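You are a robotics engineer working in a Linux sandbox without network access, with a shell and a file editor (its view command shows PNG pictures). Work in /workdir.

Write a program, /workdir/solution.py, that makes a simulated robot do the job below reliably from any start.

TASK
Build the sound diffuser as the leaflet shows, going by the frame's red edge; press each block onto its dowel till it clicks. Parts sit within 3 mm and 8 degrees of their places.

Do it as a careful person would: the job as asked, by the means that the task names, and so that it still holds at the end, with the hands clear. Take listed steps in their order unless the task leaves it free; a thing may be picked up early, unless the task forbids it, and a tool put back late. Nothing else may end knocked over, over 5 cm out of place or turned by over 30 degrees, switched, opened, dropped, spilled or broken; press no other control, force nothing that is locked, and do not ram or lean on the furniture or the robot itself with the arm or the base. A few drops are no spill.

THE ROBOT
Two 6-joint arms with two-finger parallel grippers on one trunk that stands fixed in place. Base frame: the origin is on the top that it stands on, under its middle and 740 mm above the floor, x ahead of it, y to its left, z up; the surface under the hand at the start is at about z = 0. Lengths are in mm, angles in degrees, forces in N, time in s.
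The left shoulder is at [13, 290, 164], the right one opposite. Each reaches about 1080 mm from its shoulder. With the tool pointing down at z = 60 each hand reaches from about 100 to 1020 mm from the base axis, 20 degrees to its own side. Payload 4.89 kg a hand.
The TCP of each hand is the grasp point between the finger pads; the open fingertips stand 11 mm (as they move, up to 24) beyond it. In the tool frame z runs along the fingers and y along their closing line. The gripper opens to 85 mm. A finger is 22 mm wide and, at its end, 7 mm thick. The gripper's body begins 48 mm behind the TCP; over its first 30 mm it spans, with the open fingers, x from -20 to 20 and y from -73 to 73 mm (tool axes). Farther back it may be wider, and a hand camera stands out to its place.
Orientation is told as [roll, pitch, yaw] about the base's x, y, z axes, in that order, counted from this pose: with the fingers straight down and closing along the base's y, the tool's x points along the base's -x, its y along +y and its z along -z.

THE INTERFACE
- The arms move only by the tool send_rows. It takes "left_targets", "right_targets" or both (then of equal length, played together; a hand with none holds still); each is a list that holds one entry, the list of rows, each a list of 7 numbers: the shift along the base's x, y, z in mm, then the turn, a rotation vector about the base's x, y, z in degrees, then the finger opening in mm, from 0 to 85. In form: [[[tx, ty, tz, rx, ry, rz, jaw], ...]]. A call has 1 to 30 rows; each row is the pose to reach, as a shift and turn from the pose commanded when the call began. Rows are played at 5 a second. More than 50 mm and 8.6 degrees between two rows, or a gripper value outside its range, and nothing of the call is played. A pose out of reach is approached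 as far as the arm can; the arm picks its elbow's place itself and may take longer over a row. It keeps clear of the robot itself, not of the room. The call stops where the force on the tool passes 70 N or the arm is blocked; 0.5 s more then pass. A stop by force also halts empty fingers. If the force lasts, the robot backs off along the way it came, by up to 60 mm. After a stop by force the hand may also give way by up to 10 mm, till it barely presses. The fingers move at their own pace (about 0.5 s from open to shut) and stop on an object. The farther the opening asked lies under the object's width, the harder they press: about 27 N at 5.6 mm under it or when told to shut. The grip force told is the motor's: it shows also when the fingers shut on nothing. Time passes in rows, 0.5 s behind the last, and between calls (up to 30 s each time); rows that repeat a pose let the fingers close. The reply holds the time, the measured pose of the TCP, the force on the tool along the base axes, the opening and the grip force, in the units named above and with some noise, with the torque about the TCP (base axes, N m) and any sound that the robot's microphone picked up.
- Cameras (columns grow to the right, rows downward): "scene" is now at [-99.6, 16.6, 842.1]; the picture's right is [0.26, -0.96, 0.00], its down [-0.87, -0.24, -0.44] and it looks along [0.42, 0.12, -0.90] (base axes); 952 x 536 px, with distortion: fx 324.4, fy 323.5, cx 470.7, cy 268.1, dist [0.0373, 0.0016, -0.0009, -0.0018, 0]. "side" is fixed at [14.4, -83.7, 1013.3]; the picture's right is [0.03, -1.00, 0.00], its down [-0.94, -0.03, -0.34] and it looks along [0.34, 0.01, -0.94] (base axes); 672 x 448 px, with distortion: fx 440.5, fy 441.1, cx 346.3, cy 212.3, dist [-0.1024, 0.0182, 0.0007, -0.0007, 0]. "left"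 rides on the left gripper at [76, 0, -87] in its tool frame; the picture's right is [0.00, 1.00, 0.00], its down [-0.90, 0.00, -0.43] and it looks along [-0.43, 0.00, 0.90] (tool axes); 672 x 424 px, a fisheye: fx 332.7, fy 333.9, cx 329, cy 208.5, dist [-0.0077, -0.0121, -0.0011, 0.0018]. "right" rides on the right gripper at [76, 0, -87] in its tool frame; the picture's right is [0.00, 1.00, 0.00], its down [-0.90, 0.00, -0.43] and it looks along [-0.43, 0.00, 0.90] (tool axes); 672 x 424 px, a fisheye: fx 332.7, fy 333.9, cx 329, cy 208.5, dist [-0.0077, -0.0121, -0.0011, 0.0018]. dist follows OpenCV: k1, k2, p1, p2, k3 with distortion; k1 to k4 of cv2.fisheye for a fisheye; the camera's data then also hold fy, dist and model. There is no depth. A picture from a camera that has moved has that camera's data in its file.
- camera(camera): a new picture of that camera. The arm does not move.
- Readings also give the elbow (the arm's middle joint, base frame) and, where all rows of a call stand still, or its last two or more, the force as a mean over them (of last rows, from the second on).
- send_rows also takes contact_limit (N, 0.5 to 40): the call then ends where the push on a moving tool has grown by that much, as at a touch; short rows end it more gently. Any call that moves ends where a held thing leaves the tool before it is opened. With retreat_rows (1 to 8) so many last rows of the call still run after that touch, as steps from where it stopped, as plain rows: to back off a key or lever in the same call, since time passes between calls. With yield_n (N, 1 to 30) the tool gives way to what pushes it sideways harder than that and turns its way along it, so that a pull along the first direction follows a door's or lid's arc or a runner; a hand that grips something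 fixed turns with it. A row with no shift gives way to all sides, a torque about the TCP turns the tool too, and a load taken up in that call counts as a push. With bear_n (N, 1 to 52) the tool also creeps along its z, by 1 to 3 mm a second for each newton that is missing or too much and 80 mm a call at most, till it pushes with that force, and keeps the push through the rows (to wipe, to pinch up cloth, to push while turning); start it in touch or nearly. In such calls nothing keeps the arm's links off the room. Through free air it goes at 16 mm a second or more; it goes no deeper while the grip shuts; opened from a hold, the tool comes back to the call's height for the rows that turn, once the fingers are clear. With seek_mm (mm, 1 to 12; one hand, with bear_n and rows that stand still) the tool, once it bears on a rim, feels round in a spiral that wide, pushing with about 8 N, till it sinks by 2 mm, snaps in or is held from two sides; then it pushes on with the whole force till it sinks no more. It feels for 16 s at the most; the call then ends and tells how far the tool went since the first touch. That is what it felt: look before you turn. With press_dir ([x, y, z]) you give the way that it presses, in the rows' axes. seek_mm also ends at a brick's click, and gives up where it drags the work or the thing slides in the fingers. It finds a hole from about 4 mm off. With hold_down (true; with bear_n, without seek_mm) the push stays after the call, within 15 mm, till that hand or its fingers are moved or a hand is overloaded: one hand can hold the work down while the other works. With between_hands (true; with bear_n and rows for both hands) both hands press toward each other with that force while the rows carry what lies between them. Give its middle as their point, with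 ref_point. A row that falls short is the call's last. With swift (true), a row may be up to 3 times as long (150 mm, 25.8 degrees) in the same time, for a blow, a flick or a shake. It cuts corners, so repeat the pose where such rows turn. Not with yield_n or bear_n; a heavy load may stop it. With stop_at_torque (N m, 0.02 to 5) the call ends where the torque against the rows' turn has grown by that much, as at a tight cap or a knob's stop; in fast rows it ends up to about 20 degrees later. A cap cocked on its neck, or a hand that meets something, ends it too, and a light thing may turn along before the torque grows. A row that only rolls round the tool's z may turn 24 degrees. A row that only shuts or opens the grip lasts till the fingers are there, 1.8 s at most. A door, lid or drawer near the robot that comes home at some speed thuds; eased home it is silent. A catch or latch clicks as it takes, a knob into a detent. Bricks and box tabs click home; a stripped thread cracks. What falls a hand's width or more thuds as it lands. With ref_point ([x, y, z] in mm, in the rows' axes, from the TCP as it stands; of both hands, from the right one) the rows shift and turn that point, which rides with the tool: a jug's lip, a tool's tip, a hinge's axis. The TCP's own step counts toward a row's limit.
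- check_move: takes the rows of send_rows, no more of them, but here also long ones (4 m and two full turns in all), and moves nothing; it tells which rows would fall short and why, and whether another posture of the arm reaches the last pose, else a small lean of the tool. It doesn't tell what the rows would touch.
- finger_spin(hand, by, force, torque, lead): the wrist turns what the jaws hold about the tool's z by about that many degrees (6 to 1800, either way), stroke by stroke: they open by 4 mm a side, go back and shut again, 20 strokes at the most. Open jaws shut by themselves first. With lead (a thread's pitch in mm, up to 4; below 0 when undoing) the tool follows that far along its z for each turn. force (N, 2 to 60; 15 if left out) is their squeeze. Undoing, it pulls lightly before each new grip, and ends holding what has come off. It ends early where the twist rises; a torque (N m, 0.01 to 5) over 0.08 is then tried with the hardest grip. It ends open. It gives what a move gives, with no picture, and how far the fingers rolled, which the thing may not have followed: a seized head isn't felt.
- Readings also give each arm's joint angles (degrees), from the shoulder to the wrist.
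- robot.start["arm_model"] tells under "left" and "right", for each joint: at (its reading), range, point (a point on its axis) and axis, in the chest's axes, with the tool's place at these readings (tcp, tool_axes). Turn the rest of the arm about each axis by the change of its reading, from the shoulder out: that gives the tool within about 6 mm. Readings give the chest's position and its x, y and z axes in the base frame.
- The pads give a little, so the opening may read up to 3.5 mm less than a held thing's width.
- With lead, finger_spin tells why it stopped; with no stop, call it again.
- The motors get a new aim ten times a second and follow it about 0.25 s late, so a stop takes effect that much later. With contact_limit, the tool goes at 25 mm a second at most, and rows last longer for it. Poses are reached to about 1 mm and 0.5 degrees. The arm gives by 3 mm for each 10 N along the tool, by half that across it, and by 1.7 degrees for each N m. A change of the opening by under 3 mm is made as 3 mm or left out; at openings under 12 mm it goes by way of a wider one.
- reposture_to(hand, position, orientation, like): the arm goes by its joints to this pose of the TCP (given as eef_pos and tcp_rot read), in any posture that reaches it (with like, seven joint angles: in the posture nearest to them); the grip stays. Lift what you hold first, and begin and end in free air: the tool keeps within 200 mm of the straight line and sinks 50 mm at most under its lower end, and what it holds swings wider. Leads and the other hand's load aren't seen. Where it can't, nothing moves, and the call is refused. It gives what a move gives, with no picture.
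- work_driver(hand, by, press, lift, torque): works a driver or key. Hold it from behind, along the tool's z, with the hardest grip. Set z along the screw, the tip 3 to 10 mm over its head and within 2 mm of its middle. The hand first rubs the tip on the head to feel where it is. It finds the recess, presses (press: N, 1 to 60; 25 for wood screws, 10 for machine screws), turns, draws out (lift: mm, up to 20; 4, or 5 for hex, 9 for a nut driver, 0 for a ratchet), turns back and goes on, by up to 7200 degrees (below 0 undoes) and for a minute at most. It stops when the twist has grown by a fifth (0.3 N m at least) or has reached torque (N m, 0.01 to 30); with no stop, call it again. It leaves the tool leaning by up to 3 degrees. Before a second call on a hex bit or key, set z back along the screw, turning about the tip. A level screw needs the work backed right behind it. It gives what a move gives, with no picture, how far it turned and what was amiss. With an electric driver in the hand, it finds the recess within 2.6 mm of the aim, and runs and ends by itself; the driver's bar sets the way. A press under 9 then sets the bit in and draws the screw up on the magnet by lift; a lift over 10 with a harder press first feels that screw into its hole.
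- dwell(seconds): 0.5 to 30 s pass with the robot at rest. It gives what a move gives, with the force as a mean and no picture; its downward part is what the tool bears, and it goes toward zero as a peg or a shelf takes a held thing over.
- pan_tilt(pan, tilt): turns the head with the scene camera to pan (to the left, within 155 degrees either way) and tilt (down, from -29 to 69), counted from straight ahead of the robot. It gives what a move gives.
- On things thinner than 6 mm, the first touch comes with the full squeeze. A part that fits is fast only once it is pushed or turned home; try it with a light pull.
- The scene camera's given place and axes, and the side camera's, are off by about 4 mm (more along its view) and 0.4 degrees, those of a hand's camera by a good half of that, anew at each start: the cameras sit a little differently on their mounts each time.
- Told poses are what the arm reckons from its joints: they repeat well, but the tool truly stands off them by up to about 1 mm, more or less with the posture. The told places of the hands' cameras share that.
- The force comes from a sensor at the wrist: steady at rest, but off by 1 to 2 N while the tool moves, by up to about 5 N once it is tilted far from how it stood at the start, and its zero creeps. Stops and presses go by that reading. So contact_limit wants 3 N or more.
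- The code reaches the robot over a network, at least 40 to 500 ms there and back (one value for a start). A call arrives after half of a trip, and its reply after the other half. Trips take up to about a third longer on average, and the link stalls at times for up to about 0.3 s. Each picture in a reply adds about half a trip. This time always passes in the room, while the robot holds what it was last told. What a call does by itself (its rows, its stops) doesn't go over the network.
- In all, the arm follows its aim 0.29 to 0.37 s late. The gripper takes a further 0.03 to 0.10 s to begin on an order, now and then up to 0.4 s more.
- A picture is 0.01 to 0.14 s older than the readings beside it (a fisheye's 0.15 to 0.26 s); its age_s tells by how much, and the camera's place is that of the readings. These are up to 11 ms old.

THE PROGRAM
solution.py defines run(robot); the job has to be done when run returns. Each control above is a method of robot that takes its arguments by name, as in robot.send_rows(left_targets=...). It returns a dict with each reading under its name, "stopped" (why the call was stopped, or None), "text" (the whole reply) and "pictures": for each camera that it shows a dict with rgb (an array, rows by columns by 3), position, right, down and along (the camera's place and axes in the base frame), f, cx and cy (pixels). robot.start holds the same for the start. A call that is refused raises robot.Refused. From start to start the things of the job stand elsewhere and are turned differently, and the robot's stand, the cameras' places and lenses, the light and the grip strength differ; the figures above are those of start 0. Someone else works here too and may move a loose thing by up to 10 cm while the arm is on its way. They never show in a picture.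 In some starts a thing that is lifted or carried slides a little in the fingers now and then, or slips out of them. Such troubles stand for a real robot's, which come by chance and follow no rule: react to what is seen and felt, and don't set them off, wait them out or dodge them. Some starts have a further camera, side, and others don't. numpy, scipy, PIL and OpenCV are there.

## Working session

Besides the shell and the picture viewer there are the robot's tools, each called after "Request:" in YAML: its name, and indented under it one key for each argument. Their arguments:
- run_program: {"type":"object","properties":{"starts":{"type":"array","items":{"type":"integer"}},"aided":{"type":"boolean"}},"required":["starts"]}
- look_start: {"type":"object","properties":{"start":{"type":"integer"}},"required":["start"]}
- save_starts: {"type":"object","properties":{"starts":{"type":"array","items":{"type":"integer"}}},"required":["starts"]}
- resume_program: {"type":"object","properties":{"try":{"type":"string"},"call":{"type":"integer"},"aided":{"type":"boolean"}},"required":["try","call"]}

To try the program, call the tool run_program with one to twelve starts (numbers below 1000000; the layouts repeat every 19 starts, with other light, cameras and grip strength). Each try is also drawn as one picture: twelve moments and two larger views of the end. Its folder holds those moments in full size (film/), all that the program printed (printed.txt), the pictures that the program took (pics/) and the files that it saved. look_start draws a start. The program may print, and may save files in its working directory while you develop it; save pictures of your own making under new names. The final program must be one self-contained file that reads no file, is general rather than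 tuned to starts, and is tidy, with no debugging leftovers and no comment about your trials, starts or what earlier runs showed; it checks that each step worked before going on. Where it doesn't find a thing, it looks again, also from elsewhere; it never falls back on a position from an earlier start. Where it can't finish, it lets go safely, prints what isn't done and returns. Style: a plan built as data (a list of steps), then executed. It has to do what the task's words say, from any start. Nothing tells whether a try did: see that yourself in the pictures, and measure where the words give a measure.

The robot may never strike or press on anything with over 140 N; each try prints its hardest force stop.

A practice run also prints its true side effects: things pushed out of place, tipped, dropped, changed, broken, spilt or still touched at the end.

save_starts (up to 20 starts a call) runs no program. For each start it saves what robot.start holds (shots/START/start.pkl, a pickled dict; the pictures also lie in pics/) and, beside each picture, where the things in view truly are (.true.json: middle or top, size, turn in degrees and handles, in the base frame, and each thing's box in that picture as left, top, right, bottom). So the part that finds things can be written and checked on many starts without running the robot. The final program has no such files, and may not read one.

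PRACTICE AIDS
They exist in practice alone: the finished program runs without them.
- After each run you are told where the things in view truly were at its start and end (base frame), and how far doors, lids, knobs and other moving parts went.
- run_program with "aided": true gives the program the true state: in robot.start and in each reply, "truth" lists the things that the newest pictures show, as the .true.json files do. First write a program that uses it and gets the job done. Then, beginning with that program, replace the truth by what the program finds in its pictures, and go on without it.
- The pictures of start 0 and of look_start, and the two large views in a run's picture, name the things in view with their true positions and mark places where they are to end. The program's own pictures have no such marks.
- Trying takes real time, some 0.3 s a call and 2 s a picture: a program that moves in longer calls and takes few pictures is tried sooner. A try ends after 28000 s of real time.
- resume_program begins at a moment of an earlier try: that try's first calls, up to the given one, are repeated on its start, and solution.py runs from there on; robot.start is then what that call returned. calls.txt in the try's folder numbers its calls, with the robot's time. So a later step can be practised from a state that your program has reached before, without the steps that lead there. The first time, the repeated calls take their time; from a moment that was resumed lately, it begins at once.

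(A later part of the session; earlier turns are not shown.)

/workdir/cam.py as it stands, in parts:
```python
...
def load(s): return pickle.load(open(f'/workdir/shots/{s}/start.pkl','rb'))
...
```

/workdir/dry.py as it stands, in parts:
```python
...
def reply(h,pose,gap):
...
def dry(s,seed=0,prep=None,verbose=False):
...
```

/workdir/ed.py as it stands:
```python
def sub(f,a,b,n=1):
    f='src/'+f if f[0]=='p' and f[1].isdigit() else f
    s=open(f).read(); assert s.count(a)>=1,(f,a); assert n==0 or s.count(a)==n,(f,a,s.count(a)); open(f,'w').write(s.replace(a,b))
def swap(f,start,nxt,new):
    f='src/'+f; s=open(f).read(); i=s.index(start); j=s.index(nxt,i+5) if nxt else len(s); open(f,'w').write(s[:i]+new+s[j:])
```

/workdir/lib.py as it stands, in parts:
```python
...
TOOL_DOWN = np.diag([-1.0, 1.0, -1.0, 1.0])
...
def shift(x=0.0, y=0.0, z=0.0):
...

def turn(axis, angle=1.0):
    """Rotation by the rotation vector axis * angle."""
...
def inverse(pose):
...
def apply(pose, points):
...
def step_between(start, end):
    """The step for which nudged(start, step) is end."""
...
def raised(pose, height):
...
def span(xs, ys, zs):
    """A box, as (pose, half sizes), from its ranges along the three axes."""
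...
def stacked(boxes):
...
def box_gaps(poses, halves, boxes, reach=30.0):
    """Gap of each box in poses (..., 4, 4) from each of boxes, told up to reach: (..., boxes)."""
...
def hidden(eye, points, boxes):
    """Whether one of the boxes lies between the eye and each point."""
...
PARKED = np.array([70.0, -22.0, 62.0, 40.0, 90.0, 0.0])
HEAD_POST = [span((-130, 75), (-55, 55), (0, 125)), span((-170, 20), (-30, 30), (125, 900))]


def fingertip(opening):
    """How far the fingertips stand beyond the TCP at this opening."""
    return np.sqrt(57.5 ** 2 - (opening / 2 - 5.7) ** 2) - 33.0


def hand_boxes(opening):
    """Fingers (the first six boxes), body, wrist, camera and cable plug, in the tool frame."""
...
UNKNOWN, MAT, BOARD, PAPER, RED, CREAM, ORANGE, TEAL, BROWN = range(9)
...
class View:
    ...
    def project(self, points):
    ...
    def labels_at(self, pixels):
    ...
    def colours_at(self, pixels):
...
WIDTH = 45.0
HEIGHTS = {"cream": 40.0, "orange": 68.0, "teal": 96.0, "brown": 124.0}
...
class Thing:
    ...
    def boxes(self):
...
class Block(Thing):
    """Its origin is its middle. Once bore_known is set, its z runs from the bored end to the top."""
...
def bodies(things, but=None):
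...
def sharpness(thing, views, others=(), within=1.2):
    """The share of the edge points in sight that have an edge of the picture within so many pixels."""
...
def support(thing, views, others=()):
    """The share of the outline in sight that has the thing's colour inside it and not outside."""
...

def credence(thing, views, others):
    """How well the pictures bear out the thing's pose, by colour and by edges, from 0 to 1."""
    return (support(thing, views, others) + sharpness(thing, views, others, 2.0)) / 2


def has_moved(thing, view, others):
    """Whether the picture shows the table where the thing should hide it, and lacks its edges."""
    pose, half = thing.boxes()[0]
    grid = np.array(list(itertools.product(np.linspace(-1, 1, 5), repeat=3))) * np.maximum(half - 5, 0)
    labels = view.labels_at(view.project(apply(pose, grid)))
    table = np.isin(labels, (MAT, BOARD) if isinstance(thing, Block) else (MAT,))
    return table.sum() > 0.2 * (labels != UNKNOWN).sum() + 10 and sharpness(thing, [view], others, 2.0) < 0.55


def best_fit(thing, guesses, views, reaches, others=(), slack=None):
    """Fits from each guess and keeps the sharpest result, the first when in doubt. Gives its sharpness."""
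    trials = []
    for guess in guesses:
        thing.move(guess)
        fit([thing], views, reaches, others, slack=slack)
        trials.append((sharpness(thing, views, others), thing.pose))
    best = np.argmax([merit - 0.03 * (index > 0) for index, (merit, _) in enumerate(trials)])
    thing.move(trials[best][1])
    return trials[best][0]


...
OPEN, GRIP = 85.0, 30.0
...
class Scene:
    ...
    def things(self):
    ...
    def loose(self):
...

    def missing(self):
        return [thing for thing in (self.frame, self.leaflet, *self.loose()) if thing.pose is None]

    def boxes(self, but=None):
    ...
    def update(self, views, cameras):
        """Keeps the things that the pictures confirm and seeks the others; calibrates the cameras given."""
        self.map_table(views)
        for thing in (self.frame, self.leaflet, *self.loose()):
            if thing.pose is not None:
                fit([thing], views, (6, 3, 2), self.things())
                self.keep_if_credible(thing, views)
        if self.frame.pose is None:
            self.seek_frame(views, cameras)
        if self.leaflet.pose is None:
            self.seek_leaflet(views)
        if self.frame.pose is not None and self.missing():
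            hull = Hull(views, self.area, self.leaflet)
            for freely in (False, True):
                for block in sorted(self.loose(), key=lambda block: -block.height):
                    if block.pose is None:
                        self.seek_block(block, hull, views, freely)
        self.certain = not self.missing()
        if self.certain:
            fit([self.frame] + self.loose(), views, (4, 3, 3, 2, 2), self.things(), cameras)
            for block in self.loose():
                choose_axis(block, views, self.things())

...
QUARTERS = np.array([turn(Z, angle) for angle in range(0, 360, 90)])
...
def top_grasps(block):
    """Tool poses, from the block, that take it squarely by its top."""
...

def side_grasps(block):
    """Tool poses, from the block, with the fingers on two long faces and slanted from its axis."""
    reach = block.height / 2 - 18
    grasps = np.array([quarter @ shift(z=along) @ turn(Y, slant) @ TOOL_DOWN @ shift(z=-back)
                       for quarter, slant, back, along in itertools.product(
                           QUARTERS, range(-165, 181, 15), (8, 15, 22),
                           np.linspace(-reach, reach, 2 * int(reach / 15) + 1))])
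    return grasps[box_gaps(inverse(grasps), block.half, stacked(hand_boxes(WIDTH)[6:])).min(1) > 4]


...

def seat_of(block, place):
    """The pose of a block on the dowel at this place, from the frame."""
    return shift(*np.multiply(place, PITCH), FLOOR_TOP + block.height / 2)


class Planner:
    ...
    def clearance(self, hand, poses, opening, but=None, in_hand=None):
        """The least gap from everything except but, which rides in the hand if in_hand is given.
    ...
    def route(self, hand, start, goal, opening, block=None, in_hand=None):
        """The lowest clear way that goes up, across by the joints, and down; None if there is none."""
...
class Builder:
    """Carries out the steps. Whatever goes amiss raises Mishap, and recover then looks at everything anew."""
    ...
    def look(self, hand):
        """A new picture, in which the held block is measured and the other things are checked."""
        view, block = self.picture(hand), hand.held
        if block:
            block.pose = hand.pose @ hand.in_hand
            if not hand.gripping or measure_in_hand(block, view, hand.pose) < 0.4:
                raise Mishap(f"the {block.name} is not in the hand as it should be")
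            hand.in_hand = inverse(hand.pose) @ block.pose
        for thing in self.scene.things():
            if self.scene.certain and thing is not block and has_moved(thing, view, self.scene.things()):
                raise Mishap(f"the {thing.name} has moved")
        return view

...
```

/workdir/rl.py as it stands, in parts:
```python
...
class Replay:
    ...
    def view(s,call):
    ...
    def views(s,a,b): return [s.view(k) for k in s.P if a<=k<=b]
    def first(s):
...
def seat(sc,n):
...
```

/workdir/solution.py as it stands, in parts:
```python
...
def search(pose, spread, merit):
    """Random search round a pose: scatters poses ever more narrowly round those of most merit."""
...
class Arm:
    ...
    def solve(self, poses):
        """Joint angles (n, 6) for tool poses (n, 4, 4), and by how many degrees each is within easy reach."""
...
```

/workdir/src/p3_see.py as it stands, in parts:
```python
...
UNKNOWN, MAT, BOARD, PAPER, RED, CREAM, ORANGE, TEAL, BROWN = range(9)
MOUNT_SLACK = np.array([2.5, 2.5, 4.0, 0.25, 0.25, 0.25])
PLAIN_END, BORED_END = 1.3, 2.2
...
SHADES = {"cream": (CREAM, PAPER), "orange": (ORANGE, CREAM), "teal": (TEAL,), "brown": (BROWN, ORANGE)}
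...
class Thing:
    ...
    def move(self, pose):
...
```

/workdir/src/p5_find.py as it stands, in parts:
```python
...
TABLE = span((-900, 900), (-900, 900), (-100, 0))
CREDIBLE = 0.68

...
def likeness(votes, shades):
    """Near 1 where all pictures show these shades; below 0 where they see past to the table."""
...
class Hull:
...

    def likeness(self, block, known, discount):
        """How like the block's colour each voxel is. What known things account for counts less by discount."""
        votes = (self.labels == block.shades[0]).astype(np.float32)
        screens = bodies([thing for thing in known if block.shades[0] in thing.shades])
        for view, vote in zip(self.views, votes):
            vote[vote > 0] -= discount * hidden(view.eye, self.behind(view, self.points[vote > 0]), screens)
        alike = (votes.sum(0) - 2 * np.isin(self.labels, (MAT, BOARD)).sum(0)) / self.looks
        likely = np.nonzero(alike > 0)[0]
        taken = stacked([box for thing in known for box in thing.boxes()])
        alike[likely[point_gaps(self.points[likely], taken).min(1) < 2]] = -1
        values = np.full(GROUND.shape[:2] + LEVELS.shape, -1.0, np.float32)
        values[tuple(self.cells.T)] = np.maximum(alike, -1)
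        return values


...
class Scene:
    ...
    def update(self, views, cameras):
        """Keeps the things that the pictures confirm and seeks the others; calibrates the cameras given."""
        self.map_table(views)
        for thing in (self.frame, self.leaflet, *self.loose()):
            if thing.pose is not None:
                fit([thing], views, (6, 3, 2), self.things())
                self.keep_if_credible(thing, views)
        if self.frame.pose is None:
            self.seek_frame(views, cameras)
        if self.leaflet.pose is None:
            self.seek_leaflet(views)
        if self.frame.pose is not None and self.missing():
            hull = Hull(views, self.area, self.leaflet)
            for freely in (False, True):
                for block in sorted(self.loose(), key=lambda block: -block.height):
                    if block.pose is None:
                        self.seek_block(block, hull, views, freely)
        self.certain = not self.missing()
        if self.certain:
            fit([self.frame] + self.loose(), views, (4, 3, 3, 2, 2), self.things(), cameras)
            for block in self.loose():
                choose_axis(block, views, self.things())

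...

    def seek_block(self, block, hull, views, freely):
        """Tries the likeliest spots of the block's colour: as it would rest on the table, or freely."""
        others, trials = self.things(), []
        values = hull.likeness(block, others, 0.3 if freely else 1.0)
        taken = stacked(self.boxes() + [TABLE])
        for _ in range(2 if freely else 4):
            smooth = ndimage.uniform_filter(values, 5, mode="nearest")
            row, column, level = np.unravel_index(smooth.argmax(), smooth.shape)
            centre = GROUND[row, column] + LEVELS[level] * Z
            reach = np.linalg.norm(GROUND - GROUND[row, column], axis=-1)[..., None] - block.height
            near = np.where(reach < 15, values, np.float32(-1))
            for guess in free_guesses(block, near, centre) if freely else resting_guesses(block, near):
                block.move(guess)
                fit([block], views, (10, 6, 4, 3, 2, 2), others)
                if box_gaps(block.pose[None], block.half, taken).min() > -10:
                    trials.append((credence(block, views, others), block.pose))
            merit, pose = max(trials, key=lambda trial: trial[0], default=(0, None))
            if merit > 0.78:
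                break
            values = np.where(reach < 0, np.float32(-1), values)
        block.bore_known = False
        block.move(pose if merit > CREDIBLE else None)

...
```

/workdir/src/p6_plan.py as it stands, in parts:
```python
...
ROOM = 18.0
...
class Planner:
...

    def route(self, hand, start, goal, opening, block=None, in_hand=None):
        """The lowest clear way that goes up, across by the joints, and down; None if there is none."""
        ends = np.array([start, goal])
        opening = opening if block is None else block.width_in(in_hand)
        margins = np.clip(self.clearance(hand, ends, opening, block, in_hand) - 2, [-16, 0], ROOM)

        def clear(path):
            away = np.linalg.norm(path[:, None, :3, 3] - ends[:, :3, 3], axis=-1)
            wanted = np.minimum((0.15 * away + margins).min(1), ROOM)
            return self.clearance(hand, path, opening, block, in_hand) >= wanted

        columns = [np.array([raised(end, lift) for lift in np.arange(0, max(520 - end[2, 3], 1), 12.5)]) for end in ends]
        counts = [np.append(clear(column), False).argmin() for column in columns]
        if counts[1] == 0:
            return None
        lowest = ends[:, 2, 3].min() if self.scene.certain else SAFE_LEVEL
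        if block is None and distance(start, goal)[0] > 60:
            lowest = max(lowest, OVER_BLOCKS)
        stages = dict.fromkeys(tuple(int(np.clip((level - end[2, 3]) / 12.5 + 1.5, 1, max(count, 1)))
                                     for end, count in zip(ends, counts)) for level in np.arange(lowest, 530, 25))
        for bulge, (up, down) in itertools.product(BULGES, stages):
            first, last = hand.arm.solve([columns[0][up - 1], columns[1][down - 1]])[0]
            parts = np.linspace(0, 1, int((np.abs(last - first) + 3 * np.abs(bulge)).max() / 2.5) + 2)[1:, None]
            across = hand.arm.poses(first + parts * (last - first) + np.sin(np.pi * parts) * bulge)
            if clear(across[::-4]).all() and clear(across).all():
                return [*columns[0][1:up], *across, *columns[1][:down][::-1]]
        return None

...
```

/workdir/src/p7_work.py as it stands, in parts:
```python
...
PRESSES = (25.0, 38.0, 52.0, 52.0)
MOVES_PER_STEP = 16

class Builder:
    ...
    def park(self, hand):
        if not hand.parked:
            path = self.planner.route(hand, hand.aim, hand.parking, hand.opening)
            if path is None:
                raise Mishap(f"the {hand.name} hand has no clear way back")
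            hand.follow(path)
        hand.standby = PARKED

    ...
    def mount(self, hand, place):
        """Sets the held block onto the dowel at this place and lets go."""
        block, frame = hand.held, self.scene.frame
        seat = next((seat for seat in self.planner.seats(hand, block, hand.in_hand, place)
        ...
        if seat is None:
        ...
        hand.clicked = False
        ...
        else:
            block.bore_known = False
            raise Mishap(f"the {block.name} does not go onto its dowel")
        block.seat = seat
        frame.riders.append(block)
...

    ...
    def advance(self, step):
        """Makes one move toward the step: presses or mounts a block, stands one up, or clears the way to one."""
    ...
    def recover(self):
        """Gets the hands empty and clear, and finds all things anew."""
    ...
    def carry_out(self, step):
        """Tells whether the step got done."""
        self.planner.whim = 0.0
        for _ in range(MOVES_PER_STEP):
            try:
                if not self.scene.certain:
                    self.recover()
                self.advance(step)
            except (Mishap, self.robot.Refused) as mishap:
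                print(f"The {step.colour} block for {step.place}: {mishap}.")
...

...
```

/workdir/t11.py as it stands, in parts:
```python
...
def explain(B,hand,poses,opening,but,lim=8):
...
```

```bash
cd /workdir && cat > e1.py <<'E'
from ed import *
# knuckles
sub('p2_arm.py','''

def fingertip(opening):''','''# What the fingers close on must stay out of the space between their knuckles (tool frame).
KNUCKLES = span((-12, 12), (-20, 20), (-60, -23.5))


def fingertip(opening):''')
sub('p2_arm.py','(125, 900))]# What','(125, 900))]\n# What')
swap('p6_plan.py','def side_grasps','def seat_of','''def fitting(block, grasps):
    """The grasps in which the block touches nothing of the hand but its pads."""
    grasps = np.reshape(grasps, (-1, 4, 4))
    gaps = box_gaps(inverse(grasps), block.half, stacked([KNUCKLES] + hand_boxes(WIDTH)[6:]))
    return grasps[(gaps[:, 0] > 0) & (gaps[:, 1:].min(1) > 4)]


def side_grasps(block):
    """Tool poses, from the block, with the fingers on two long faces and slanted from its axis."""
    reach = block.height / 2 - 18
    return fitting(block, [quarter @ shift(z=along) @ turn(Y, slant) @ TOOL_DOWN @ shift(z=-back)
                           for quarter, slant, back, along in itertools.product(
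                               QUARTERS, range(-165, 181, 15), (8, 15, 22),
                               np.linspace(-reach, reach, 2 * int(reach / 15) + 1))])


def end_grasps(block):
    """Tool poses, from the block, with the fingers on its ends. Only a short block has any."""
    return fitting(block, [turn(Z, angle) @ turn(X, side) @ TOOL_DOWN @ shift(z=-back)
                           for angle, side, back in itertools.product(range(0, 360, 15), (90, -90), (8, 15))
                           if block.height < OPEN - 12])


''')
# has_moved
swap('p3_see.py','def has_moved','def best_fit','''def has_moved(thing, view, others):
    """Whether the picture shows the table where the thing should hide it, and lacks its edges."""
    pose, half = thing.boxes()[0]
    grid = np.array(list(itertools.product(np.linspace(-1, 1, 5), repeat=3))) * np.maximum(half - 5, 0)
    points = apply(pose, grid)
    labels = view.labels_at(view.project(points[~hidden(view.eye, points, bodies(others, thing))]))
    table = np.isin(labels, (MAT, BOARD) if isinstance(thing, Block) else (MAT,))
    return table.sum() > 0.2 * (labels != UNKNOWN).sum() + 10 and sharpness(thing, [view], others, 2.0) < 0.55


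''')
sub('p7_work.py','''        for thing in self.scene.things():
            if self.scene.certain and thing is not block and has_moved(thing, view, self.scene.things()):
''','''        for thing in self.scene.movable() if self.scene.certain else []:
            if thing is not block and has_moved(thing, view, self.scene.things()):
''')
sub('p5_find.py','''    def missing(self):
        return [thing for thing in (self.frame, self.leaflet, *self.loose()) if thing.pose is None]
''','''    def movable(self):
        return [self.frame, self.leaflet, *self.loose()]

    def missing(self):
        return [thing for thing in self.movable() if thing.pose is None]
''')
sub('p5_find.py','for thing in (self.frame, self.leaflet, *self.loose()):','for thing in self.movable():')
# credence
swap('p3_see.py','def credence','def has_moved','''def credence(thing, views, others):
    """How well the pictures bear out the thing's pose, from 0 to 1: by colour and edges, or by edges alone."""
    sharp = sharpness(thing, views, others, 2.0)
    return max((support(thing, views, others) + sharp) / 2, sharp - 0.16)


''')
E
python e1.py; cat > dev_tail.py <<'E'


# ======== development logging
import time as _time, pickle as _pickle
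np.set_printoptions(precision=2,suppress=True,linewidth=200)
_LOG=open('log.txt','w'); _N=[0]; _T=[0.]; _SNAP=[]
def _log(*a):
    print('%d t%.0f'%(_N[0],_T[0]),*a,file=_LOG,flush=True)
class _Proxy:
    def __init__(s,r): s._r=r; s.start=r.start; s.Refused=r.Refused
    def __getattr__(s,n):
        f=getattr(s._r,n)
        def g(**k):
            if _N[0]>900: raise SystemExit('too long')
            _N[0]+=1; r=f(**k); _T[0]=r.get('time_s',_T[0]); s.last=r
            if n=='send_rows':
                h='left' if 'left_targets' in k else 'right'
                o={a:b for a,b in k.items() if 'targets' not in a}
                _log('   rows',h[0],len(k[h+'_targets'][0]),o or '',r[h+'_eef_pos'],r[h+'_tcp_rot'],'F',r[h+'_contact_force'],'gap',r[h+'_finger_gap'],(r['stopped'] or '').replace('the force on the tool changed by as much as was asked','CONTACT').split('; the commanded')[0].split('hand): ')[-1][:90],[l for l in r['text'].splitlines() if l.startswith('heard')] or '')
            return r
        return g
def _state(B):
    sc=B.scene
    return dict(things=[(t.name,t.pose,getattr(t,'seat',None),getattr(t,'bore_known',None)) for t in [sc.frame,sc.leaflet]+sc.blocks],area=np.packbits(sc.area),bare=np.packbits(sc.bare),certain=sc.certain,
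        hands={h.name:dict(reply={k:v for k,v in h.reply.items() if k.startswith(h.name)},aim=h.aim,opening=h.opening,lens=h.lens,standby=h.standby,mount=h.camera.mount,mat=h.camera.mat,held=h.held and sc.blocks.index(h.held),in_hand=h.in_hand) for h in B.hands})
def _wrap(cls,name,after=None):
    f=getattr(cls,name)
    def g(self,*a,**k):
        _log(name,*[getattr(x,'name',x if isinstance(x,(tuple,bool,str)) and not isinstance(x,Pick) else '') for x in a]); t=_time.process_time()
        if name in('advance','recover'): _SNAP.append((name,_N[0],_state(self)))
        try: r=f(self,*a,**k)
        except Mishap as m:
            if not getattr(m,'told',0): _log('!!',name,m); m.told=1
            raise
        if after: after(self,r,*a)
        return r
    setattr(cls,name,g)
_pc=Builder.picture
def _picture(self,hand):
    v=_pc(self,hand); _SNAP.append(('picture',_N[0],_state(self),hand.name)); return v
Builder.picture=_picture
def _sv(self,r):
    for t in self.scene.movable(): _log('    ',t.name,t.pose[:3,3],t.pose[:3,2])
def _lk(self,v,hand):
    if hand.held: _log('     inhand',hand.in_hand[:3,3],hand.in_hand[:3,2],hand.in_hand[:3,0])
for _n in('inspect','take','set_down','mount','lower','press_home','recover','advance','move_aside'): _wrap(Builder,_n)
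_wrap(Builder,'survey',_sv); _wrap(Builder,'look',_lk)
_rf=Builder.refit
def _refit(self,t,v,slack):
    p=t.pose
    try: _rf(self,t,v,slack)
    finally: _log('     refit',t.name,step_between(p,t.pose),'sharp %.2f'%sharpness(t,[v],self.scene.things(),2.0)); _SNAP.append(('refit',_N[0],_state(self)))
Builder.refit=_refit
_hc=hole_contrast
def hole_contrast(b,e,v,o):
    r=_hc(b,e,v,o)
    if r is not None:
        _log('     hole',b.name,e,'%.2f'%r)
        g=np.arange(-24,24,.6); U,V=np.meshgrid(g,g)
        cv2.imwrite('hole_%d_%s_%.2f.png'%(_N[0],b.colour,r),v.colours_at(v.project(apply(b.pose,np.stack([U,V,0*U+e*b.height/2],-1)))).clip(0,255)[:,:,::-1].astype(np.uint8))
    return r
_mi=measure_in_hand
def measure_in_hand(b,v,t):
    r=_mi(b,v,t); _log('     inhand sharp %.2f'%r); return r
_run=run
def run(robot):
    try: _run(_Proxy(robot))
    except SystemExit as e: print('dev cut:',e)
    finally: _log('end cpu %.0f'%_time.process_time()); _pickle.dump(_SNAP,open('snap.pkl','wb'))
E
sh mk.sh; python -c "
from lib import *
for c in HEIGHTS: b=Block(c); print(c,len(side_grasps(b)),len(end_grasps(b)),len(fitting(b,top_grasps(b))))"; (python dry.py 4 > v/d4.txt 2>&1 &  python dry.py 15 > v/d15.txt 2>&1; wait); cat v/d4.txt v/d15.txt
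```

```text
4 True cr^ Cr Cr ol^ Ol tl^ ol_ ol^ Ol Tl tl^ Tl bl^ Bl bl^ Bl 21
The orange block for (-1, -1): the left hand has no clear way back.
15 True Cr Cr ol^ Ol ol^ ! Ol Tl tl^ Tl br^ Br br^ Br 15Traceback (most recent call last):
  File "/workdir/e1.py", line 10, in <module>
    sub('p2_arm.py','(125, 900))]# What','(125, 900))]\n# What')
    ~~~^^^^^^^^^^^^^^^^^^^^^^^^^^^^^^^^^^^^^^^^^^^^^^^^^^^^^^^^^
  File "/workdir/ed.py", line 3, in sub
    s=open(f).read(); assert s.count(a)>=1,(f,a); assert n==0 or s.count(a)==n,(f,a,s.count(a)); open(f,'w').write(s.replace(a,b))
                             ^^^^^^^^^^^^^
AssertionError: ('src/p2_arm.py', '(125, 900))]# What')
Traceback (most recent call last):
  File "<string>", line 3, in <module>
    for c in HEIGHTS: b=Block(c); print(c,len(side_grasps(b)),len(end_grasps(b)),len(fitting(b,top_grasps(b))))
                                                                                     ^^^^^^^
NameError: name 'fitting' is not defined
```

```bash
cd /workdir && sed -n 1,14p src/p2_arm.py && python - <<'E'
s=open('e1.py').read()
i=s.index("# knuckles"); j=s.index("swap('p6_plan.py','def side_grasps'")
open('e1.py','w').write(s[:i]+s[j:])
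E
python e1.py; sh mk.sh; python -c "
from lib import *
for c in HEIGHTS: b=Block(c); print(c,len(side_grasps(b)),len(end_grasps(b)),len(fitting(b,top_grasps(b))))"; cat t10.py t11.py; cat > t16.py <<'E'
from dry import *
from t11 import *
op=Builder.park
def park(self,hand):
    if not hand.parked and self.planner.route(hand,hand.aim,hand.parking,hand.opening) is None:
        print('stuck',hand.name,hand.aim[:3,3],hand.aim[:3,2],hand.joints,[ (h.name,h.standby,h.joints) for h in self.hands])
        col=np.array([raised(hand.aim,l) for l in np.arange(0,400,25)]); print(self.planner.clearance(hand,col,hand.opening).round())
    op(self,hand)
Builder.park=park
print(dry(15)[:3])
E
python t16.py
```

```text
# ---------------------------------------------------------------- the robot's body

UPPER_ARM, FOREARM, WRIST_OFFSET, WRIST_LINK, TOOL_LENGTH = 425.0, 392.2, 134.0, 100.0, 242.0
JOINT_RANGE = np.array([[-100, 160], [-85, 100], [14, 159], [-60, 265], [20, 160], [-169, 169]])
PARKED = np.array([70.0, -22.0, 62.0, 40.0, 90.0, 0.0])
HEAD_POST = [span((-130, 75), (-55, 55), (0, 125)), span((-170, 20), (-30, 30), (125, 900))]
# What the fingers close on must stay out of the space between their knuckles (tool frame).
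KNUCKLES = span((-12, 12), (-20, 20), (-60, -23.5))


def fingertip(opening):
    """How far the fingertips stand beyond the TCP at this opening."""
    return np.sqrt(57.5 ** 2 - (opening / 2 - 5.7) ** 2) - 33.0

cream 288 88 4
orange 592 88 4
teal 832 0 4
brown 792 0 4
from tl import *
import sys,time,pickle
class R:
    class Refused(Exception): pass
def setup(s):
    r=R(); r.start=dict(cam.load(s)); B=Builder(r)
    B.scene=B.planner.scene=pickle.load(open(f'v/scene{s}.pkl','rb'))
    for h in B.hands:
        h.aim=h.parking; h.standby=PARKED; r.start[f'{h.name}_joint angles']=np.insert(PARKED,2,0)
    return B
if __name__=='__main__':
  for s,k in ((1,3),(2,2),(3,2),(4,3),(13,3),(17,1),(18,3),(2,0),(8,0),(12,0)):
    B=setup(s); sc=B.scene; b=sc.blocks[k]
    for o in sc.blocks[:k]: o.pose=None
    G=side_grasps(b,range(-165,181,15)); P=b.pose@G; u=(P[:,2,2]<-.3)&(np.abs(P[:,2,1])<.75); P=P[u]
    print(s,b.colour,b.pose[:3,3].round(),'axis',b.pose[:3,2],len(P),'picks',len(B.planner.picks(b,G)),'top',len(B.planner.picks(b,top_grasps(b))),'near',sorted((round(float(box_gaps(b.pose[None],b.half,stacked(o.boxes()[:1]),60)[0,0])),o.name[:2]) for o in sc.things() if o is not b)[:2])
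    for h in B.hands:
        J,ok=h.arm.solve(P); g=B.planner.clearance(h,P,55,b)
        T=stacked(sc.boxes(b)+[BOARDS]); pa=stacked(hand_boxes(55)); gh=box_gaps(P[:,None]@pa[0],pa[1],T).min((1,2))
        i=g.argmax(); print('    ',h.name,'reach',ok.sum(),'best %.1f'%g.max(),'hand-only ok',(gh>3).sum(),'both',((gh>3)&ok).sum(),'all',(g>3).sum(),J[i].round())
from t10 import *
def terms(B,hand,poses,opening,but):
    joints,spare=hand.arm.solve(poses); root,forearm,wrist,_=hand.arm.balls(joints); sc=B.scene
    th=stacked(sc.boxes(but)); hp=stacked(HEAD_POST); parts=stacked(hand_boxes(opening))
    other=[o for o in B.hands if o is not hand][0]
    c,r=other.arm.all_balls(PARKED); idle=(c[None],r)
    T={'hand':box_gaps(poses[:,None]@parts[0],parts[1],th),'boards':box_gaps(poses[:,None]@parts[0],parts[1],stacked([BOARDS])),'post':box_gaps(poses[:,None]@parts[0],parts[1],hp),'reach':(18+7*spare)[:,None,None]}
    for n,(c,r) in zip(('root','fore','wrist'),((root[0][:,4:],root[1][4:]),forearm,wrist)):
        T[n+'-thing']=point_gaps(c,stacked(sc.boxes(but)+[BOARDS]))-r[:,None]-4; T[n+'-post']=point_gaps(c,hp)-r[:,None]-4
    for n,(c,r) in zip(('root','fore','idle'),(root,forearm,idle)): T['hand-'+n]=point_gaps(apply_each(inverse(poses),c),parts)-r[:,None]-4
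    for n,((c,r),(o,z)) in zip(['wrist-root','wrist-idle','fore-idle'],((wrist,root),(wrist,idle),(forearm,idle))): T[n]=np.linalg.norm(c[:,:,None]-o[:,None],axis=-1)-r[:,None]-z-4
    return {n:t.min((1,2)) for n,t in T.items()},joints
def explain(B,hand,poses,opening,but,lim=8):
    T,J=terms(B,hand,np.array(poses),opening,but)
    for i,p in enumerate(poses): print('   ',hand.name,p[:3,3].round(),p[:3,2],J[i].round(),{n:round(t[i]) for n,t in T.items() if t[i]<lim})
stuck left [ 480.17 -271.82   83.05] [ 0.54  0.45 -0.71] [ 61.13  59.5   46.27  94.84 133.93 105.55] [('right', array([ 70., -22.,  62.,  40.,  90.,   0.]), array([ 70., -22.,  62.,  40.,  90.,  -0.])), ('left', array([ 70., -22.,  62.,  40.,  90.,   0.]), array([ 61.13,  59.5 ,  46.27,  94.84, 133.93, 105.55]))]
[ 17.  13.  11.   8.   7.   6.   7.   8.  13. -25. -80. -80. -80. -80. -80. -80.]
The orange block for (-1, -1): the left hand has no clear way back.
(True, 'Cr Cr ol^ Ol ol^ ! Or Tr tr^ Tr br^ Br br^ Br', 14)
```

```bash
cd /workdir && cat > e2.py <<'E'
from ed import *
sub('p6_plan.py','def route(self, hand, start, goal, opening, block=None, in_hand=None):','def route(self, hand, start, goal, opening, block=None, in_hand=None, room=ROOM):')
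sub('p6_plan.py','wanted = np.minimum((0.15 * away + margins).min(1), ROOM)','wanted = np.minimum((0.15 * away + margins).min(1), room)')
sub('p7_work.py','''            path = self.planner.route(hand, hand.aim, hand.parking, hand.opening)
            if path is None:
''','''            paths = (self.planner.route(hand, hand.aim, hand.parking, hand.opening, room=room)
                     for room in (ROOM, ROOM / 2, ROOM / 4))
            path = next(filter(None, paths), None)
            if path is None:
''')
# colour-blind search
sub('p3_see.py','''MOUNT_SLACK =''','''SOLID = (PAPER, RED, CREAM, ORANGE, TEAL, BROWN)
MOUNT_SLACK =''')
sub('p5_find.py','''    def likeness(self, block, known, discount):
        """How like the block's colour each voxel is. What known things account for counts less by discount."""
        votes = (self.labels == block.shades[0]).astype(np.float32)
        screens = bodies([thing for thing in known if block.shades[0] in thing.shades])
''','''    def likeness(self, shades, known, discount):
        """How like these shades each voxel is. What known things account for counts less by discount."""
        votes = np.isin(self.labels, shades).astype(np.float32)
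        screens = bodies([thing for thing in known if set(shades) & set(thing.shades)])
''')
sub('p5_find.py','''            for freely in (False, True):
                for block in sorted(self.loose(), key=lambda block: -block.height):
                    if block.pose is None:
                        self.seek_block(block, hull, views, freely)
''','''            tall_first = sorted(self.loose(), key=lambda block: -block.height)
            for colour_blind, freely, block in itertools.product((False, True), (False, True), tall_first):
                if block.pose is None:
                    self.seek_block(block, hull, views, freely, colour_blind)
''')
sub('p5_find.py','''    def seek_block(self, block, hull, views, freely):
        """Tries the likeliest spots of the block's colour: as it would rest on the table, or freely."""
        others, trials = self.things(), []
        values = hull.likeness(block, others, 0.3 if freely else 1.0)
''','''    def seek_block(self, block, hull, views, freely, colour_blind):
        """Tries the likeliest spots of the block's colour: as it would rest on the table, or freely.

        Shade and gloss can hide a colour; colour_blind tries any spots that no known thing accounts for.
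        """
        others, trials = self.things(), []
        block.shades = SOLID if colour_blind else SHADES[block.colour]
        values = hull.likeness(SOLID if colour_blind else block.shades[:1], others, 0.3 if freely else 1.0)
''')
sub('p5_find.py','''        block.bore_known = False
        block.move(pose if merit > CREDIBLE else None)
''','''        block.shades, block.bore_known = SHADES[block.colour], False
        block.move(pose if merit > (CONVINCING if colour_blind else CREDIBLE) else None)
''')
sub('p5_find.py','if merit > 0.78:','if merit > CONVINCING:')
sub('p5_find.py','CREDIBLE = 0.68','CREDIBLE, CONVINCING = 0.68, 0.78')
# give up
sub('p7_work.py','''        self.planner.whim = 0.0
        for _ in range(MOVES_PER_STEP):
            try:
                if not self.scene.certain:
                    self.recover()
                self.advance(step)
''','''        self.planner.whim, vain_surveys = 0.0, 0
        for _ in range(MOVES_PER_STEP):
            try:
                if not self.scene.certain:
                    if vain_surveys == SURVEYS:
                        break
                    vain_surveys += 1
                    self.recover()
                    vain_surveys = 0
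                self.advance(step)
''')
sub('p7_work.py','MOVES_PER_STEP = 16','MOVES_PER_STEP, SURVEYS = 16, 3')
E
python e2.py; sh mk.sh; cat > t14.py <<'E'
from rl import *
import time
R=Replay('runs/012_start5',5); sc=R.first(); seat(sc,6)
V=R.views(231,256); t=time.time()
sc.update(V,[]); print(time.time()-t,sc.certain)
for t in sc.loose(): print(t.name,t.pose is not None and (t.pose[:3,3],t.pose[:3,2]))
E
python t14.py; python dry.py 15
```

```text
3.4801177978515625 True
brown block (array([ 495.8 , -229.47,   61.86]), array([-0.,  0.,  1.]))
brown block (array([194.4 , 291.48,  29.68]), array([0.98, 0.15, 0.11]))
15 True Cr Cr ol^ Ol ol^ Or Tr tr^ Tr br^ Br br^ Br 25
```

Request:
run_program:
  starts: [23,24,9,14,17]

```text
start 23: the program ran to its end; ended at 967 s after 426 calls; force stops 0; side effects: none; picture: runs/013_start23/film.png
truly, at the start (base frame, mm): diffuser frame middle [193.0, 82.0, 18.0], turned -93.0 degrees; cream diffuser block middle [179.0, 296.0, 28.0], turned -106.0 degrees; cream diffuser block middle [352.0, -83.0, 28.0], turned -17.0 degrees; orange diffuser block middle [172.0, 367.0, 31.0], turned -136.0 degrees; orange diffuser block middle [206.0, -214.0, 29.0], turned -99.0 degrees; teal diffuser block middle [271.0, 284.0, 56.0], turned -94.0 degrees; teal diffuser block middle [241.0, -93.0, 31.0], turned -135.0 degrees; brown diffuser block middle [317.0, 349.0, 31.0], turned 125.0 degrees; brown diffuser block middle [369.0, -200.0, 31.0], turned -28.0 degrees; diffuser leaflet middle [530.0, 103.0, 133.0], turned -89.0 degrees
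truly, at the end (base frame, mm): diffuser frame middle [194.0, 82.0, 18.0], turned -93.0 degrees; cream diffuser block middle [151.0, 130.0, 35.0], turned -3.0 degrees; cream diffuser block middle [240.0, 79.0, 35.0], turned -3.0 degrees; orange diffuser block middle [146.0, 38.0, 49.0], turned -3.0 degrees; orange diffuser block middle [197.0, 128.0, 49.0], turned -93.0 degrees; teal diffuser block middle [238.0, 33.0, 63.0], turned -93.0 degrees; teal diffuser block middle [148.0, 84.0, 63.0], turned -3.0 degrees; brown diffuser block middle [194.0, 82.0, 77.0], turned -93.0 degrees; brown diffuser block middle [243.0, 125.0, 77.0], turned -3.0 degrees
The orange block for (-1, -1): the left hand fell short of its goal.
The orange block for (-1, -1): the left hand fell short of its goal.

start 24: the program ran to its end; ended at 720 s after 291 calls; force stops 0; side effects: none; picture: runs/013_start24/film.png
truly, at the start (base frame, mm): diffuser frame middle [342.0, 37.0, 18.0], turned 84.0 degrees; cream diffuser block middle [225.0, 192.0, 28.0], turned 32.0 degrees; cream diffuser block middle [413.0, -137.0, 28.0], turned 159.0 degrees; orange diffuser block middle [420.0, 229.0, 31.0], turned -174.0 degrees; orange diffuser block middle [206.0, -187.0, 31.0], turned 133.0 degrees; teal diffuser block middle [335.0, 212.0, 56.0], turned -86.0 degrees; teal diffuser block middle [279.0, -138.0, 31.0], turned -16.0 degrees; brown diffuser block middle [195.0, 291.0, 30.0], turned -180.0 degrees; brown diffuser block middle [387.0, -240.0, 70.0], turned -95.0 degrees; diffuser leaflet middle [580.0, 91.0, 133.0], turned -89.0 degrees; second block board middle [318.0, -196.0, 4.0], turned -91.0 degrees; first block board middle [330.0, 255.0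, 4.0], turned -90.0 degrees
truly, at the end (base frame, mm): diffuser frame middle [340.0, 35.0, 18.0], turned 84.0 degrees; cream diffuser block middle [382.0, -16.0, 35.0], turned 174.0 degrees; cream diffuser block middle [294.0, 40.0, 35.0], turned 84.0 degrees; orange diffuser block middle [336.0, -11.0, 49.0], turned -95.0 degrees; orange diffuser block middle [391.0, 76.0, 49.0], turned -5.0 degrees; teal diffuser block middle [299.0, 86.0, 63.0], turned -6.0 degrees; teal diffuser block middle [386.0, 30.0, 63.0], turned -96.0 degrees; brown diffuser block middle [340.0, 35.0, 77.0], turned -5.0 degrees; brown diffuser block middle [290.0, -6.0, 77.0], turned 174.0 degrees

start 9: the program ran to its end; ended at 800 s after 334 calls; force stops 0; side effects: none; picture: runs/013_start9/film.png
truly, at the start (base frame, mm): diffuser frame middle [269.0, 91.0, 18.0], turned 7.0 degrees; cream diffuser block middle [165.0, 273.0, 28.0], turned -101.0 degrees; cream diffuser block middle [138.0, -197.0, 25.0], turned 170.0 degrees; orange diffuser block middle [233.0, 338.0, 31.0], turned 33.0 degrees; orange diffuser block middle [355.0, -89.0, 31.0], turned -105.0 degrees; teal diffuser block middle [258.0, 268.0, 56.0], turned -89.0 degrees; teal diffuser block middle [289.0, -102.0, 31.0], turned 51.0 degrees; brown diffuser block middle [359.0, 367.0, 31.0], turned 40.0 degrees; brown diffuser block middle [353.0, -200.0, 31.0], turned -82.0 degrees; diffuser leaflet middle [538.0, 82.0, 133.0], turned -90.0 degrees; first block board middle [255.0, 311.0, 4.0], turned -93.0 degrees
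truly, at the end (base frame, mm): diffuser frame middle [268.0, 90.0, 18.0], turned 8.0 degrees; cream diffuser block middle [262.0, 136.0, 35.0], turned 7.0 degrees; cream diffuser block middle [229.0, 38.0, 35.0], turned -82.0 degrees; orange diffuser block middle [320.0, 50.0, 49.0], turned -172.0 degrees; orange diffuser block middle [223.0, 84.0, 49.0], turned -173.0 degrees; teal diffuser block middle [308.0, 142.0, 63.0], turned -83.0 degrees; teal diffuser block middle [274.0, 44.0, 63.0], turned 98.0 degrees; brown diffuser block middle [217.0, 129.0, 77.0], turned -173.0 degrees; brown diffuser block middle [268.0, 90.0, 77.0], turned 98.0 degrees
The cream block for (-1, 1): the cream block has moved.

start 14: the program ran to its end; ended at 910 s after 391 calls; force stops 0; side effects: none; picture: runs/013_start14/film.png
truly, at the start (base frame, mm): diffuser frame middle [320.0, 40.0, 18.0], turned -90.0 degrees; cream diffuser block middle [195.0, 257.0, 28.0], turned 6.0 degrees; cream diffuser block middle [227.0, -113.0, 28.0], turned -137.0 degrees; orange diffuser block middle [388.0, 181.0, 29.0], turned -92.0 degrees; orange diffuser block middle [224.0, -270.0, 29.0], turned -96.0 degrees; teal diffuser block middle [316.0, 232.0, 56.0], turned -88.0 degrees; teal diffuser block middle [371.0, -141.0, 31.0], turned -17.0 degrees; brown diffuser block middle [424.0, 325.0, 31.0], turned -18.0 degrees; brown diffuser block middle [416.0, -246.0, 31.0], turned -13.0 degrees; diffuser leaflet middle [580.0, 44.0, 133.0], turned -88.0 degrees; second block board middle [319.0, -191.0, 4.0], turned -95.0 degrees
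truly, at the end (base frame, mm): diffuser frame middle [321.0, 39.0, 18.0], turned -90.0 degrees; cream diffuser block middle [368.0, 39.0, 35.0], turned 91.0 degrees; cream diffuser block middle [275.0, 85.0, 35.0], turned -1.0 degrees; orange diffuser block middle [275.0, -7.0, 49.0], turned -90.0 degrees; orange diffuser block middle [321.0, 86.0, 49.0], turned -90.0 degrees; teal diffuser block middle [368.0, -7.0, 63.0], turned -90.0 degrees; teal diffuser block middle [275.0, 39.0, 63.0], turned 0.0 degrees; brown diffuser block middle [321.0, 39.0, 77.0], turned 0.0 degrees; brown diffuser block middle [367.0, 86.0, 77.0], turned 0.0 degrees
The orange block for (-1, -1): the orange block has moved.

start 17: the program ran to its end; ended at 2413 s after 854 calls; force stops 0; side effects: none; picture: runs/013_start17/film.png
truly, at the start (base frame, mm): diffuser frame middle [321.0, 0.0, 18.0], turned 108.0 degrees; cream diffuser block middle [300.0, 260.0, 28.0], turned 168.0 degrees; cream diffuser block middle [327.0, -311.0, 27.0], turned -142.0 degrees; orange diffuser block middle [193.0, 270.0, 31.0], turned 94.0 degrees; orange diffuser block middle [213.0, -258.0, 31.0], turned -149.0 degrees; teal diffuser block middle [309.0, 179.0, 56.0], turned -89.0 degrees; teal diffuser block middle [347.0, -220.0, 31.0], turned -87.0 degrees; brown diffuser block middle [378.0, 261.0, 70.0], turned -100.0 degrees; brown diffuser block middle [415.0, -247.0, 31.0], turned -70.0 degrees; diffuser leaflet middle [570.0, -10.0, 133.0], turned -90.0 degrees; second block board middle [330.0, -225.0, 4.0], turned -90.0 degrees; first block board middle [306.0, 222.0, 4.0], turned -93.0 degrees
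truly, at the end (base frame, mm): diffuser frame middle [321.0, 1.0, 18.0], turned 108.0 degrees; cream diffuser block middle [379.0, -29.0, 35.0], turned 18.0 degrees; cream diffuser block middle [277.0, -13.0, 35.0], turned -162.0 degrees; orange diffuser block middle [249.0, 365.0, 34.0], turned 39.0 degrees; orange diffuser block middle [335.0, -43.0, 49.0], turned -72.0 degrees; teal diffuser block middle [496.0, 296.0, 48.0], turned -100.0 degrees; teal diffuser block middle [347.0, -220.0, 31.0], turned -81.0 degrees; brown diffuser block middle [378.0, 261.0, 70.0], turned -100.0 degrees; brown diffuser block middle [415.0, -247.0, 31.0], turned -59.0 degrees
The orange block for (0, 1): the left hand fell short of its goal.
The orange block for (0, 1): the left hand fell short of its goal.
The orange block for (0, 1): the left hand fell short of its goal.
The orange block for (-1, -1): the left hand fell short of its goal.
The orange block for (-1, -1): the left hand fell short of its goal.
The orange block for (-1, -1): the left hand fell short of its goal.
The orange block for (-1, -1): the left hand fell short of its goal.
The orange block for (-1, -1): the left hand fell short of its goal.
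The orange block for (-1, -1): the left hand fell short of its goal.
The orange block for (-1, -1): the left hand fell short of its goal.
The orange block for (-1, -1): the left hand fell short of its goal.
The orange block for (-1, -1): the left hand fell short of its goal.
The orange block for (-1, -1): the left hand fell short of its goal.
The orange block for (-1, -1): the left hand fell short of its goal.
The orange block for (-1, -1): the left hand fell short of its goal.
The orange block for (-1, -1): the left hand fell short of its goal.
The orange block for (-1, -1): the left hand fell short of its goal.
The orange block for (-1, -1): the left hand fell short of its goal.
The orange block for (-1, -1): the left hand fell short of its goal.
Not done: the orange block for (-1, -1) is not on its dowel.
Not done: the teal block for (1, -1) is not on its dowel.
Not done: the teal block for (-1, 0) is not on its dowel.
Not done: the brown block for (1, 1) is not on its dowel.
Not done: the brown block for (0, 0) is not on its dowel.
```

```bash
cd /workdir && for s in 23 24 9 14; do echo -n "$s snaps $(grep -c snap runs/013_start$s/log.txt); "; done; echo; grep -B4 "fell short" runs/013_start23/log.txt | cut -c1-150; grep -B4 "fell short" runs/013_start17/log.txt | cut -c1-150 | sed -n '1,6p;19,30p;55,66p'
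```

```text
23 snaps 8; 24 snaps 8; 9 snaps 8; 14 snaps 8; 
180 t413    rows l 15 {'contact_limit': 6.0} [180.4, 573.6, 104.1] [0.1, 0.2, -69.9] F [-0.2, -0.4, 0.5] gap 76.0  
181 t415    rows l 2  [180.4, 573.6, 104.1] [0.1, 0.2, -69.9] F [-0.2, -0.6, 0.7] gap 30.4  
182 t417    rows l 2  [180.4, 573.5, 104.0] [0.1, 0.2, -69.9] F [-0.4, -0.8, 0.8] gap 76.3  
183 t419    rows l 6  [180.5, 573.0, 173.9] [0.1, 0.2, -69.9] F [-0.3, 0.6, -0.6] gap 76.3  
183 t419 !! take the left hand fell short of its goal
--
218 t506    rows l 14 {'contact_limit': 6.0} [180.3, 573.9, 103.5] [0.2, 0.2, -69.8] F [-0.8, 0.7, 1.3] gap 76.3  
219 t507    rows l 2  [180.3, 573.9, 103.5] [0.2, 0.2, -69.8] F [-0.6, 0.6, 1.6] gap 30.4  
220 t509    rows l 2  [180.3, 573.9, 103.4] [0.2, 0.2, -69.8] F [-0.7, 0.6, 1.5] gap 76.8  
221 t511    rows l 6  [180.2, 573.6, 173.2] [0.2, 0.2, -69.8] F [0.1, 0.3, -0.2] gap 76.8  
221 t511 !! take the left hand fell short of its goal
119 t339    rows l 15 {'contact_limit': 6.0} [247.1, 363.5, 107.1] [0.4, 0.7, -140.6] F [-0.3, -0.2, 0.5] gap 76.5  
120 t341    rows l 2  [247.1, 363.5, 107.1] [0.5, 0.7, -140.6] F [-0.1, -0.3, -0.1] gap 30.1  
121 t343    rows l 2  [247.1, 363.5, 107.1] [0.5, 0.7, -140.6] F [0.1, -0.3, 0.3] gap 76.0  
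122 t345    rows l 6  [246.4, 363.1, 177.1] [0.5, 0.7, -140.6] F [-0.3, 0.0, -0.3] gap 76.0  
122 t345 !! take the left hand fell short of its goal
--
283 t799    rows l 15 {'contact_limit': 6.0} [247.2, 363.5, 105.7] [0.1, 0.5, -140.7] F [0.1, -0.3, 0.5] gap 76.5  
284 t801    rows l 2  [247.1, 363.5, 105.7] [0.1, 0.5, -140.6] F [-0.1, 0.1, 0.5] gap 30.1  
285 t803    rows l 2  [247.1, 363.5, 105.7] [0.1, 0.5, -140.6] F [-0.1, 0.2, 0.3] gap 76.0  
286 t805    rows l 6  [246.1, 362.9, 175.6] [0.1, 0.5, -140.6] F [-0.1, 0.1, -0.5] gap 76.5  
286 t805 !! take the left hand fell short of its goal
--
321 t907    rows l 15 {'contact_limit': 6.0} [247.0, 363.1, 107.5] [0.3, 0.5, -140.4] F [0.1, -0.3, 0.3] gap 76.0  
322 t908    rows l 2  [247.0, 363.1, 107.5] [0.3, 0.5, -140.4] F [0.3, -0.1, 0.5] gap 30.1  
323 t910    rows l 2  [247.0, 363.1, 107.5] [0.3, 0.5, -140.4] F [-0.1, 0.1, 0.3] gap 76.5  
324 t913    rows l 6  [245.9, 362.6, 177.2] [0.3, 0.5, -140.4] F [0.0, -0.3, 0.1] gap 76.5  
324 t913 !! take the left hand fell short of its goal
--
511 t1444    rows l 15 {'contact_limit': 6.0} [247.2, 363.2, 105.3] [0.1, 0.4, -140.9] F [0.2, -0.2, 0.2] gap 76.0  
512 t1446    rows l 2  [247.2, 363.2, 105.3] [0.1, 0.4, -140.9] F [0.2, -0.3, 0.4] gap 30.1  
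513 t1448    rows l 2  [247.2, 363.2, 105.3] [0.1, 0.4, -140.9] F [0.1, -0.1, 0.7] gap 76.5  
514 t1451    rows l 6  [246.0, 362.9, 174.8] [0.1, 0.4, -140.9] F [0.3, 0.2, -0.3] gap 76.5  
514 t1451 !! take the left hand fell short of its goal
--
549 t1552    rows l 14 {'contact_limit': 6.0} [247.4, 362.8, 103.4] [0.1, 0.5, -140.5] F [0.2, -0.3, 0.2] gap 76.5  
550 t1554    rows l 2  [247.4, 362.8, 103.4] [0.1, 0.5, -140.8] F [0.5, -0.5, 0.4] gap 30.1  
551 t1556    rows l 2  [247.5, 362.8, 103.4] [0.1, 0.5, -140.8] F [0.2, -0.3, 0.3] gap 76.0  
552 t1558    rows l 6  [246.9, 362.5, 173.3] [0.1, 0.5, -140.8] F [0.0, -0.4, -0.2] gap 76.0  
552 t1558 !! take the left hand fell short of its goal
--
```

```bash
cd /workdir && cat > sn.py <<'E'
# restore a Builder from a dev snapshot
from tl import *
import pickle,json,glob,os,re
class FakeRobot:
    class Refused(Exception): pass
def snaps(run): return pickle.load(open(run+'/snap.pkl','rb'))
def restore(st,start=0):
    r=FakeRobot(); r.start=dict(cam.load(start%19)); B=Builder(r); sc=B.scene; B.calibrated=True
    for t,(n,p,seat,bk) in zip([sc.frame,sc.leaflet]+sc.blocks,st['things']):
        t.pose=p
        if isinstance(t,Block):
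            t.seat=seat; t.bore_known=bk
            if seat is not None: sc.frame.riders.append(t); t.pressed=t.clicked=True
    for k in('area','bare'): setattr(sc,k,np.unpackbits(st[k])[:sc.area.size].reshape(sc.area.shape).astype(bool))
    sc.certain=st['certain']
    for h in B.hands:
        d=st['hands'][h.name]; h.reply=d['reply']; h.aim=d['aim']; h.opening=d['opening']; h.lens=d['lens']; h.standby=d['standby']; h.camera.mount=d['mount']; h.camera.mat=d['mat']
        h.held=None if d['held'] is None else sc.blocks[d['held']]; h.in_hand=d['in_hand']
    return B
def start_of(run): return int(re.search(r'start(\d+)',run)[1])
def picture(run,call,name):
    f=glob.glob(f'{run}/pics/{call:03d}_{name}.json')[0]; c=json.load(open(f)); c['rgb']=cv2.imread(f[:-5]+'.png')[:,:,::-1]; return c
def view_at(run,sn,B=None):
    B0=restore(sn[2],start_of(run)); c=picture(run,sn[1],sn[3]); B0.robot.camera=lambda camera: {'pictures':{camera:c}}
    h=next(h for h in B0.hands if h.name==sn[3])
    if B: h.camera=next(g for g in B.hands if g.name==sn[3]).camera
    v=B0.picture(h); v.call=sn[1]; v.name=sn[3]
    return v,B0,h
def at(run,call,kind=None): return [s for s in snaps(run) if s[1]<=call and kind in(None,s[0])][-1]
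def tcp(p,r):
    m=shift(*p); m[:3,:3]=Rotation.from_euler('xyz',r,degrees=True).as_matrix(); return m@TOOL_DOWN
E
cat > t17.py <<'E'
from sn import *
from t11 import terms,explain
for run,call,p,r in(('runs/013_start23',180,[180.4,573.6,104.1],[0,0,-69.9]),('runs/013_start17',119,[247.1,363.5,107.1],[.4,.7,-140.6])):
    B=restore(at(run,call)[2],start_of(run)); h=B.hands[1]
    print(h.joints,h.arm.solve([h.pose])[0], h.pose[:3,3])
    b=min(B.scene.loose(),key=lambda b:np.linalg.norm(b.pose[:2,3]-p[:2]))
    explain(B,h,[raised(tcp(p,r),d) for d in(0,-35)],76,b,40)
print(cam.load(0)['arm_model']['left']['range'])
E
python t17.py; grep -n "check_move" -r runs/00[1-7]*/solution.py -l | head -3
```

```text
[ -95.5  -55.3  148.9   93.8   89.9 -165.4] [[ -95.43  -55.37  148.97   93.82   89.95 -165.33]] [180.2 574.7 139.5]
    left [180. 574. 104.] [ 0.  0. -1.] [ -95.  -54.  154.  100.   90. -165.] {'hand': 30, 'boards': 30, 'post': 30, 'fore-post': 16, 'hand-root': 16}
    left [180. 574.  69.] [ 0.  0. -1.] [ -95.  -51.  159.  108.   90. -165.] {'hand': 30, 'boards': 30, 'post': 30, 'reach': 18, 'fore-post': 22, 'hand-root': 13, 'wrist-root': 13}
[ -27.1  -54.4  148.7   94.    89.7 -167.8] [[ -27.16  -54.45  148.75   93.95   89.72 -167.76]] [249.8 365.3 139.1]
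    left [247. 364. 107.] [ 0.01  0.   -1.  ] [ -27.  -55.  154.   99.   90. -168.] {'hand': 30, 'boards': 30, 'post': 30, 'reach': 28, 'fore-post': 24, 'hand-root': 15}
    left [247. 364.  72.] [ 0.01  0.   -1.  ] [ -27.  -53.  159.  107.   90. -168.] {'hand': 30, 'boards': 30, 'post': 30, 'reach': 19, 'fore-post': 28, 'hand-root': 11, 'wrist-root': 14}
[[-170.0, 170.0], [-95.0, 112.0], [0.0, 0.0], [2.0, 164.0], [-66.0, 273.0], [-170.0, 170.0], [-175.0, 175.0]]
runs/003_start14/solution.py
```

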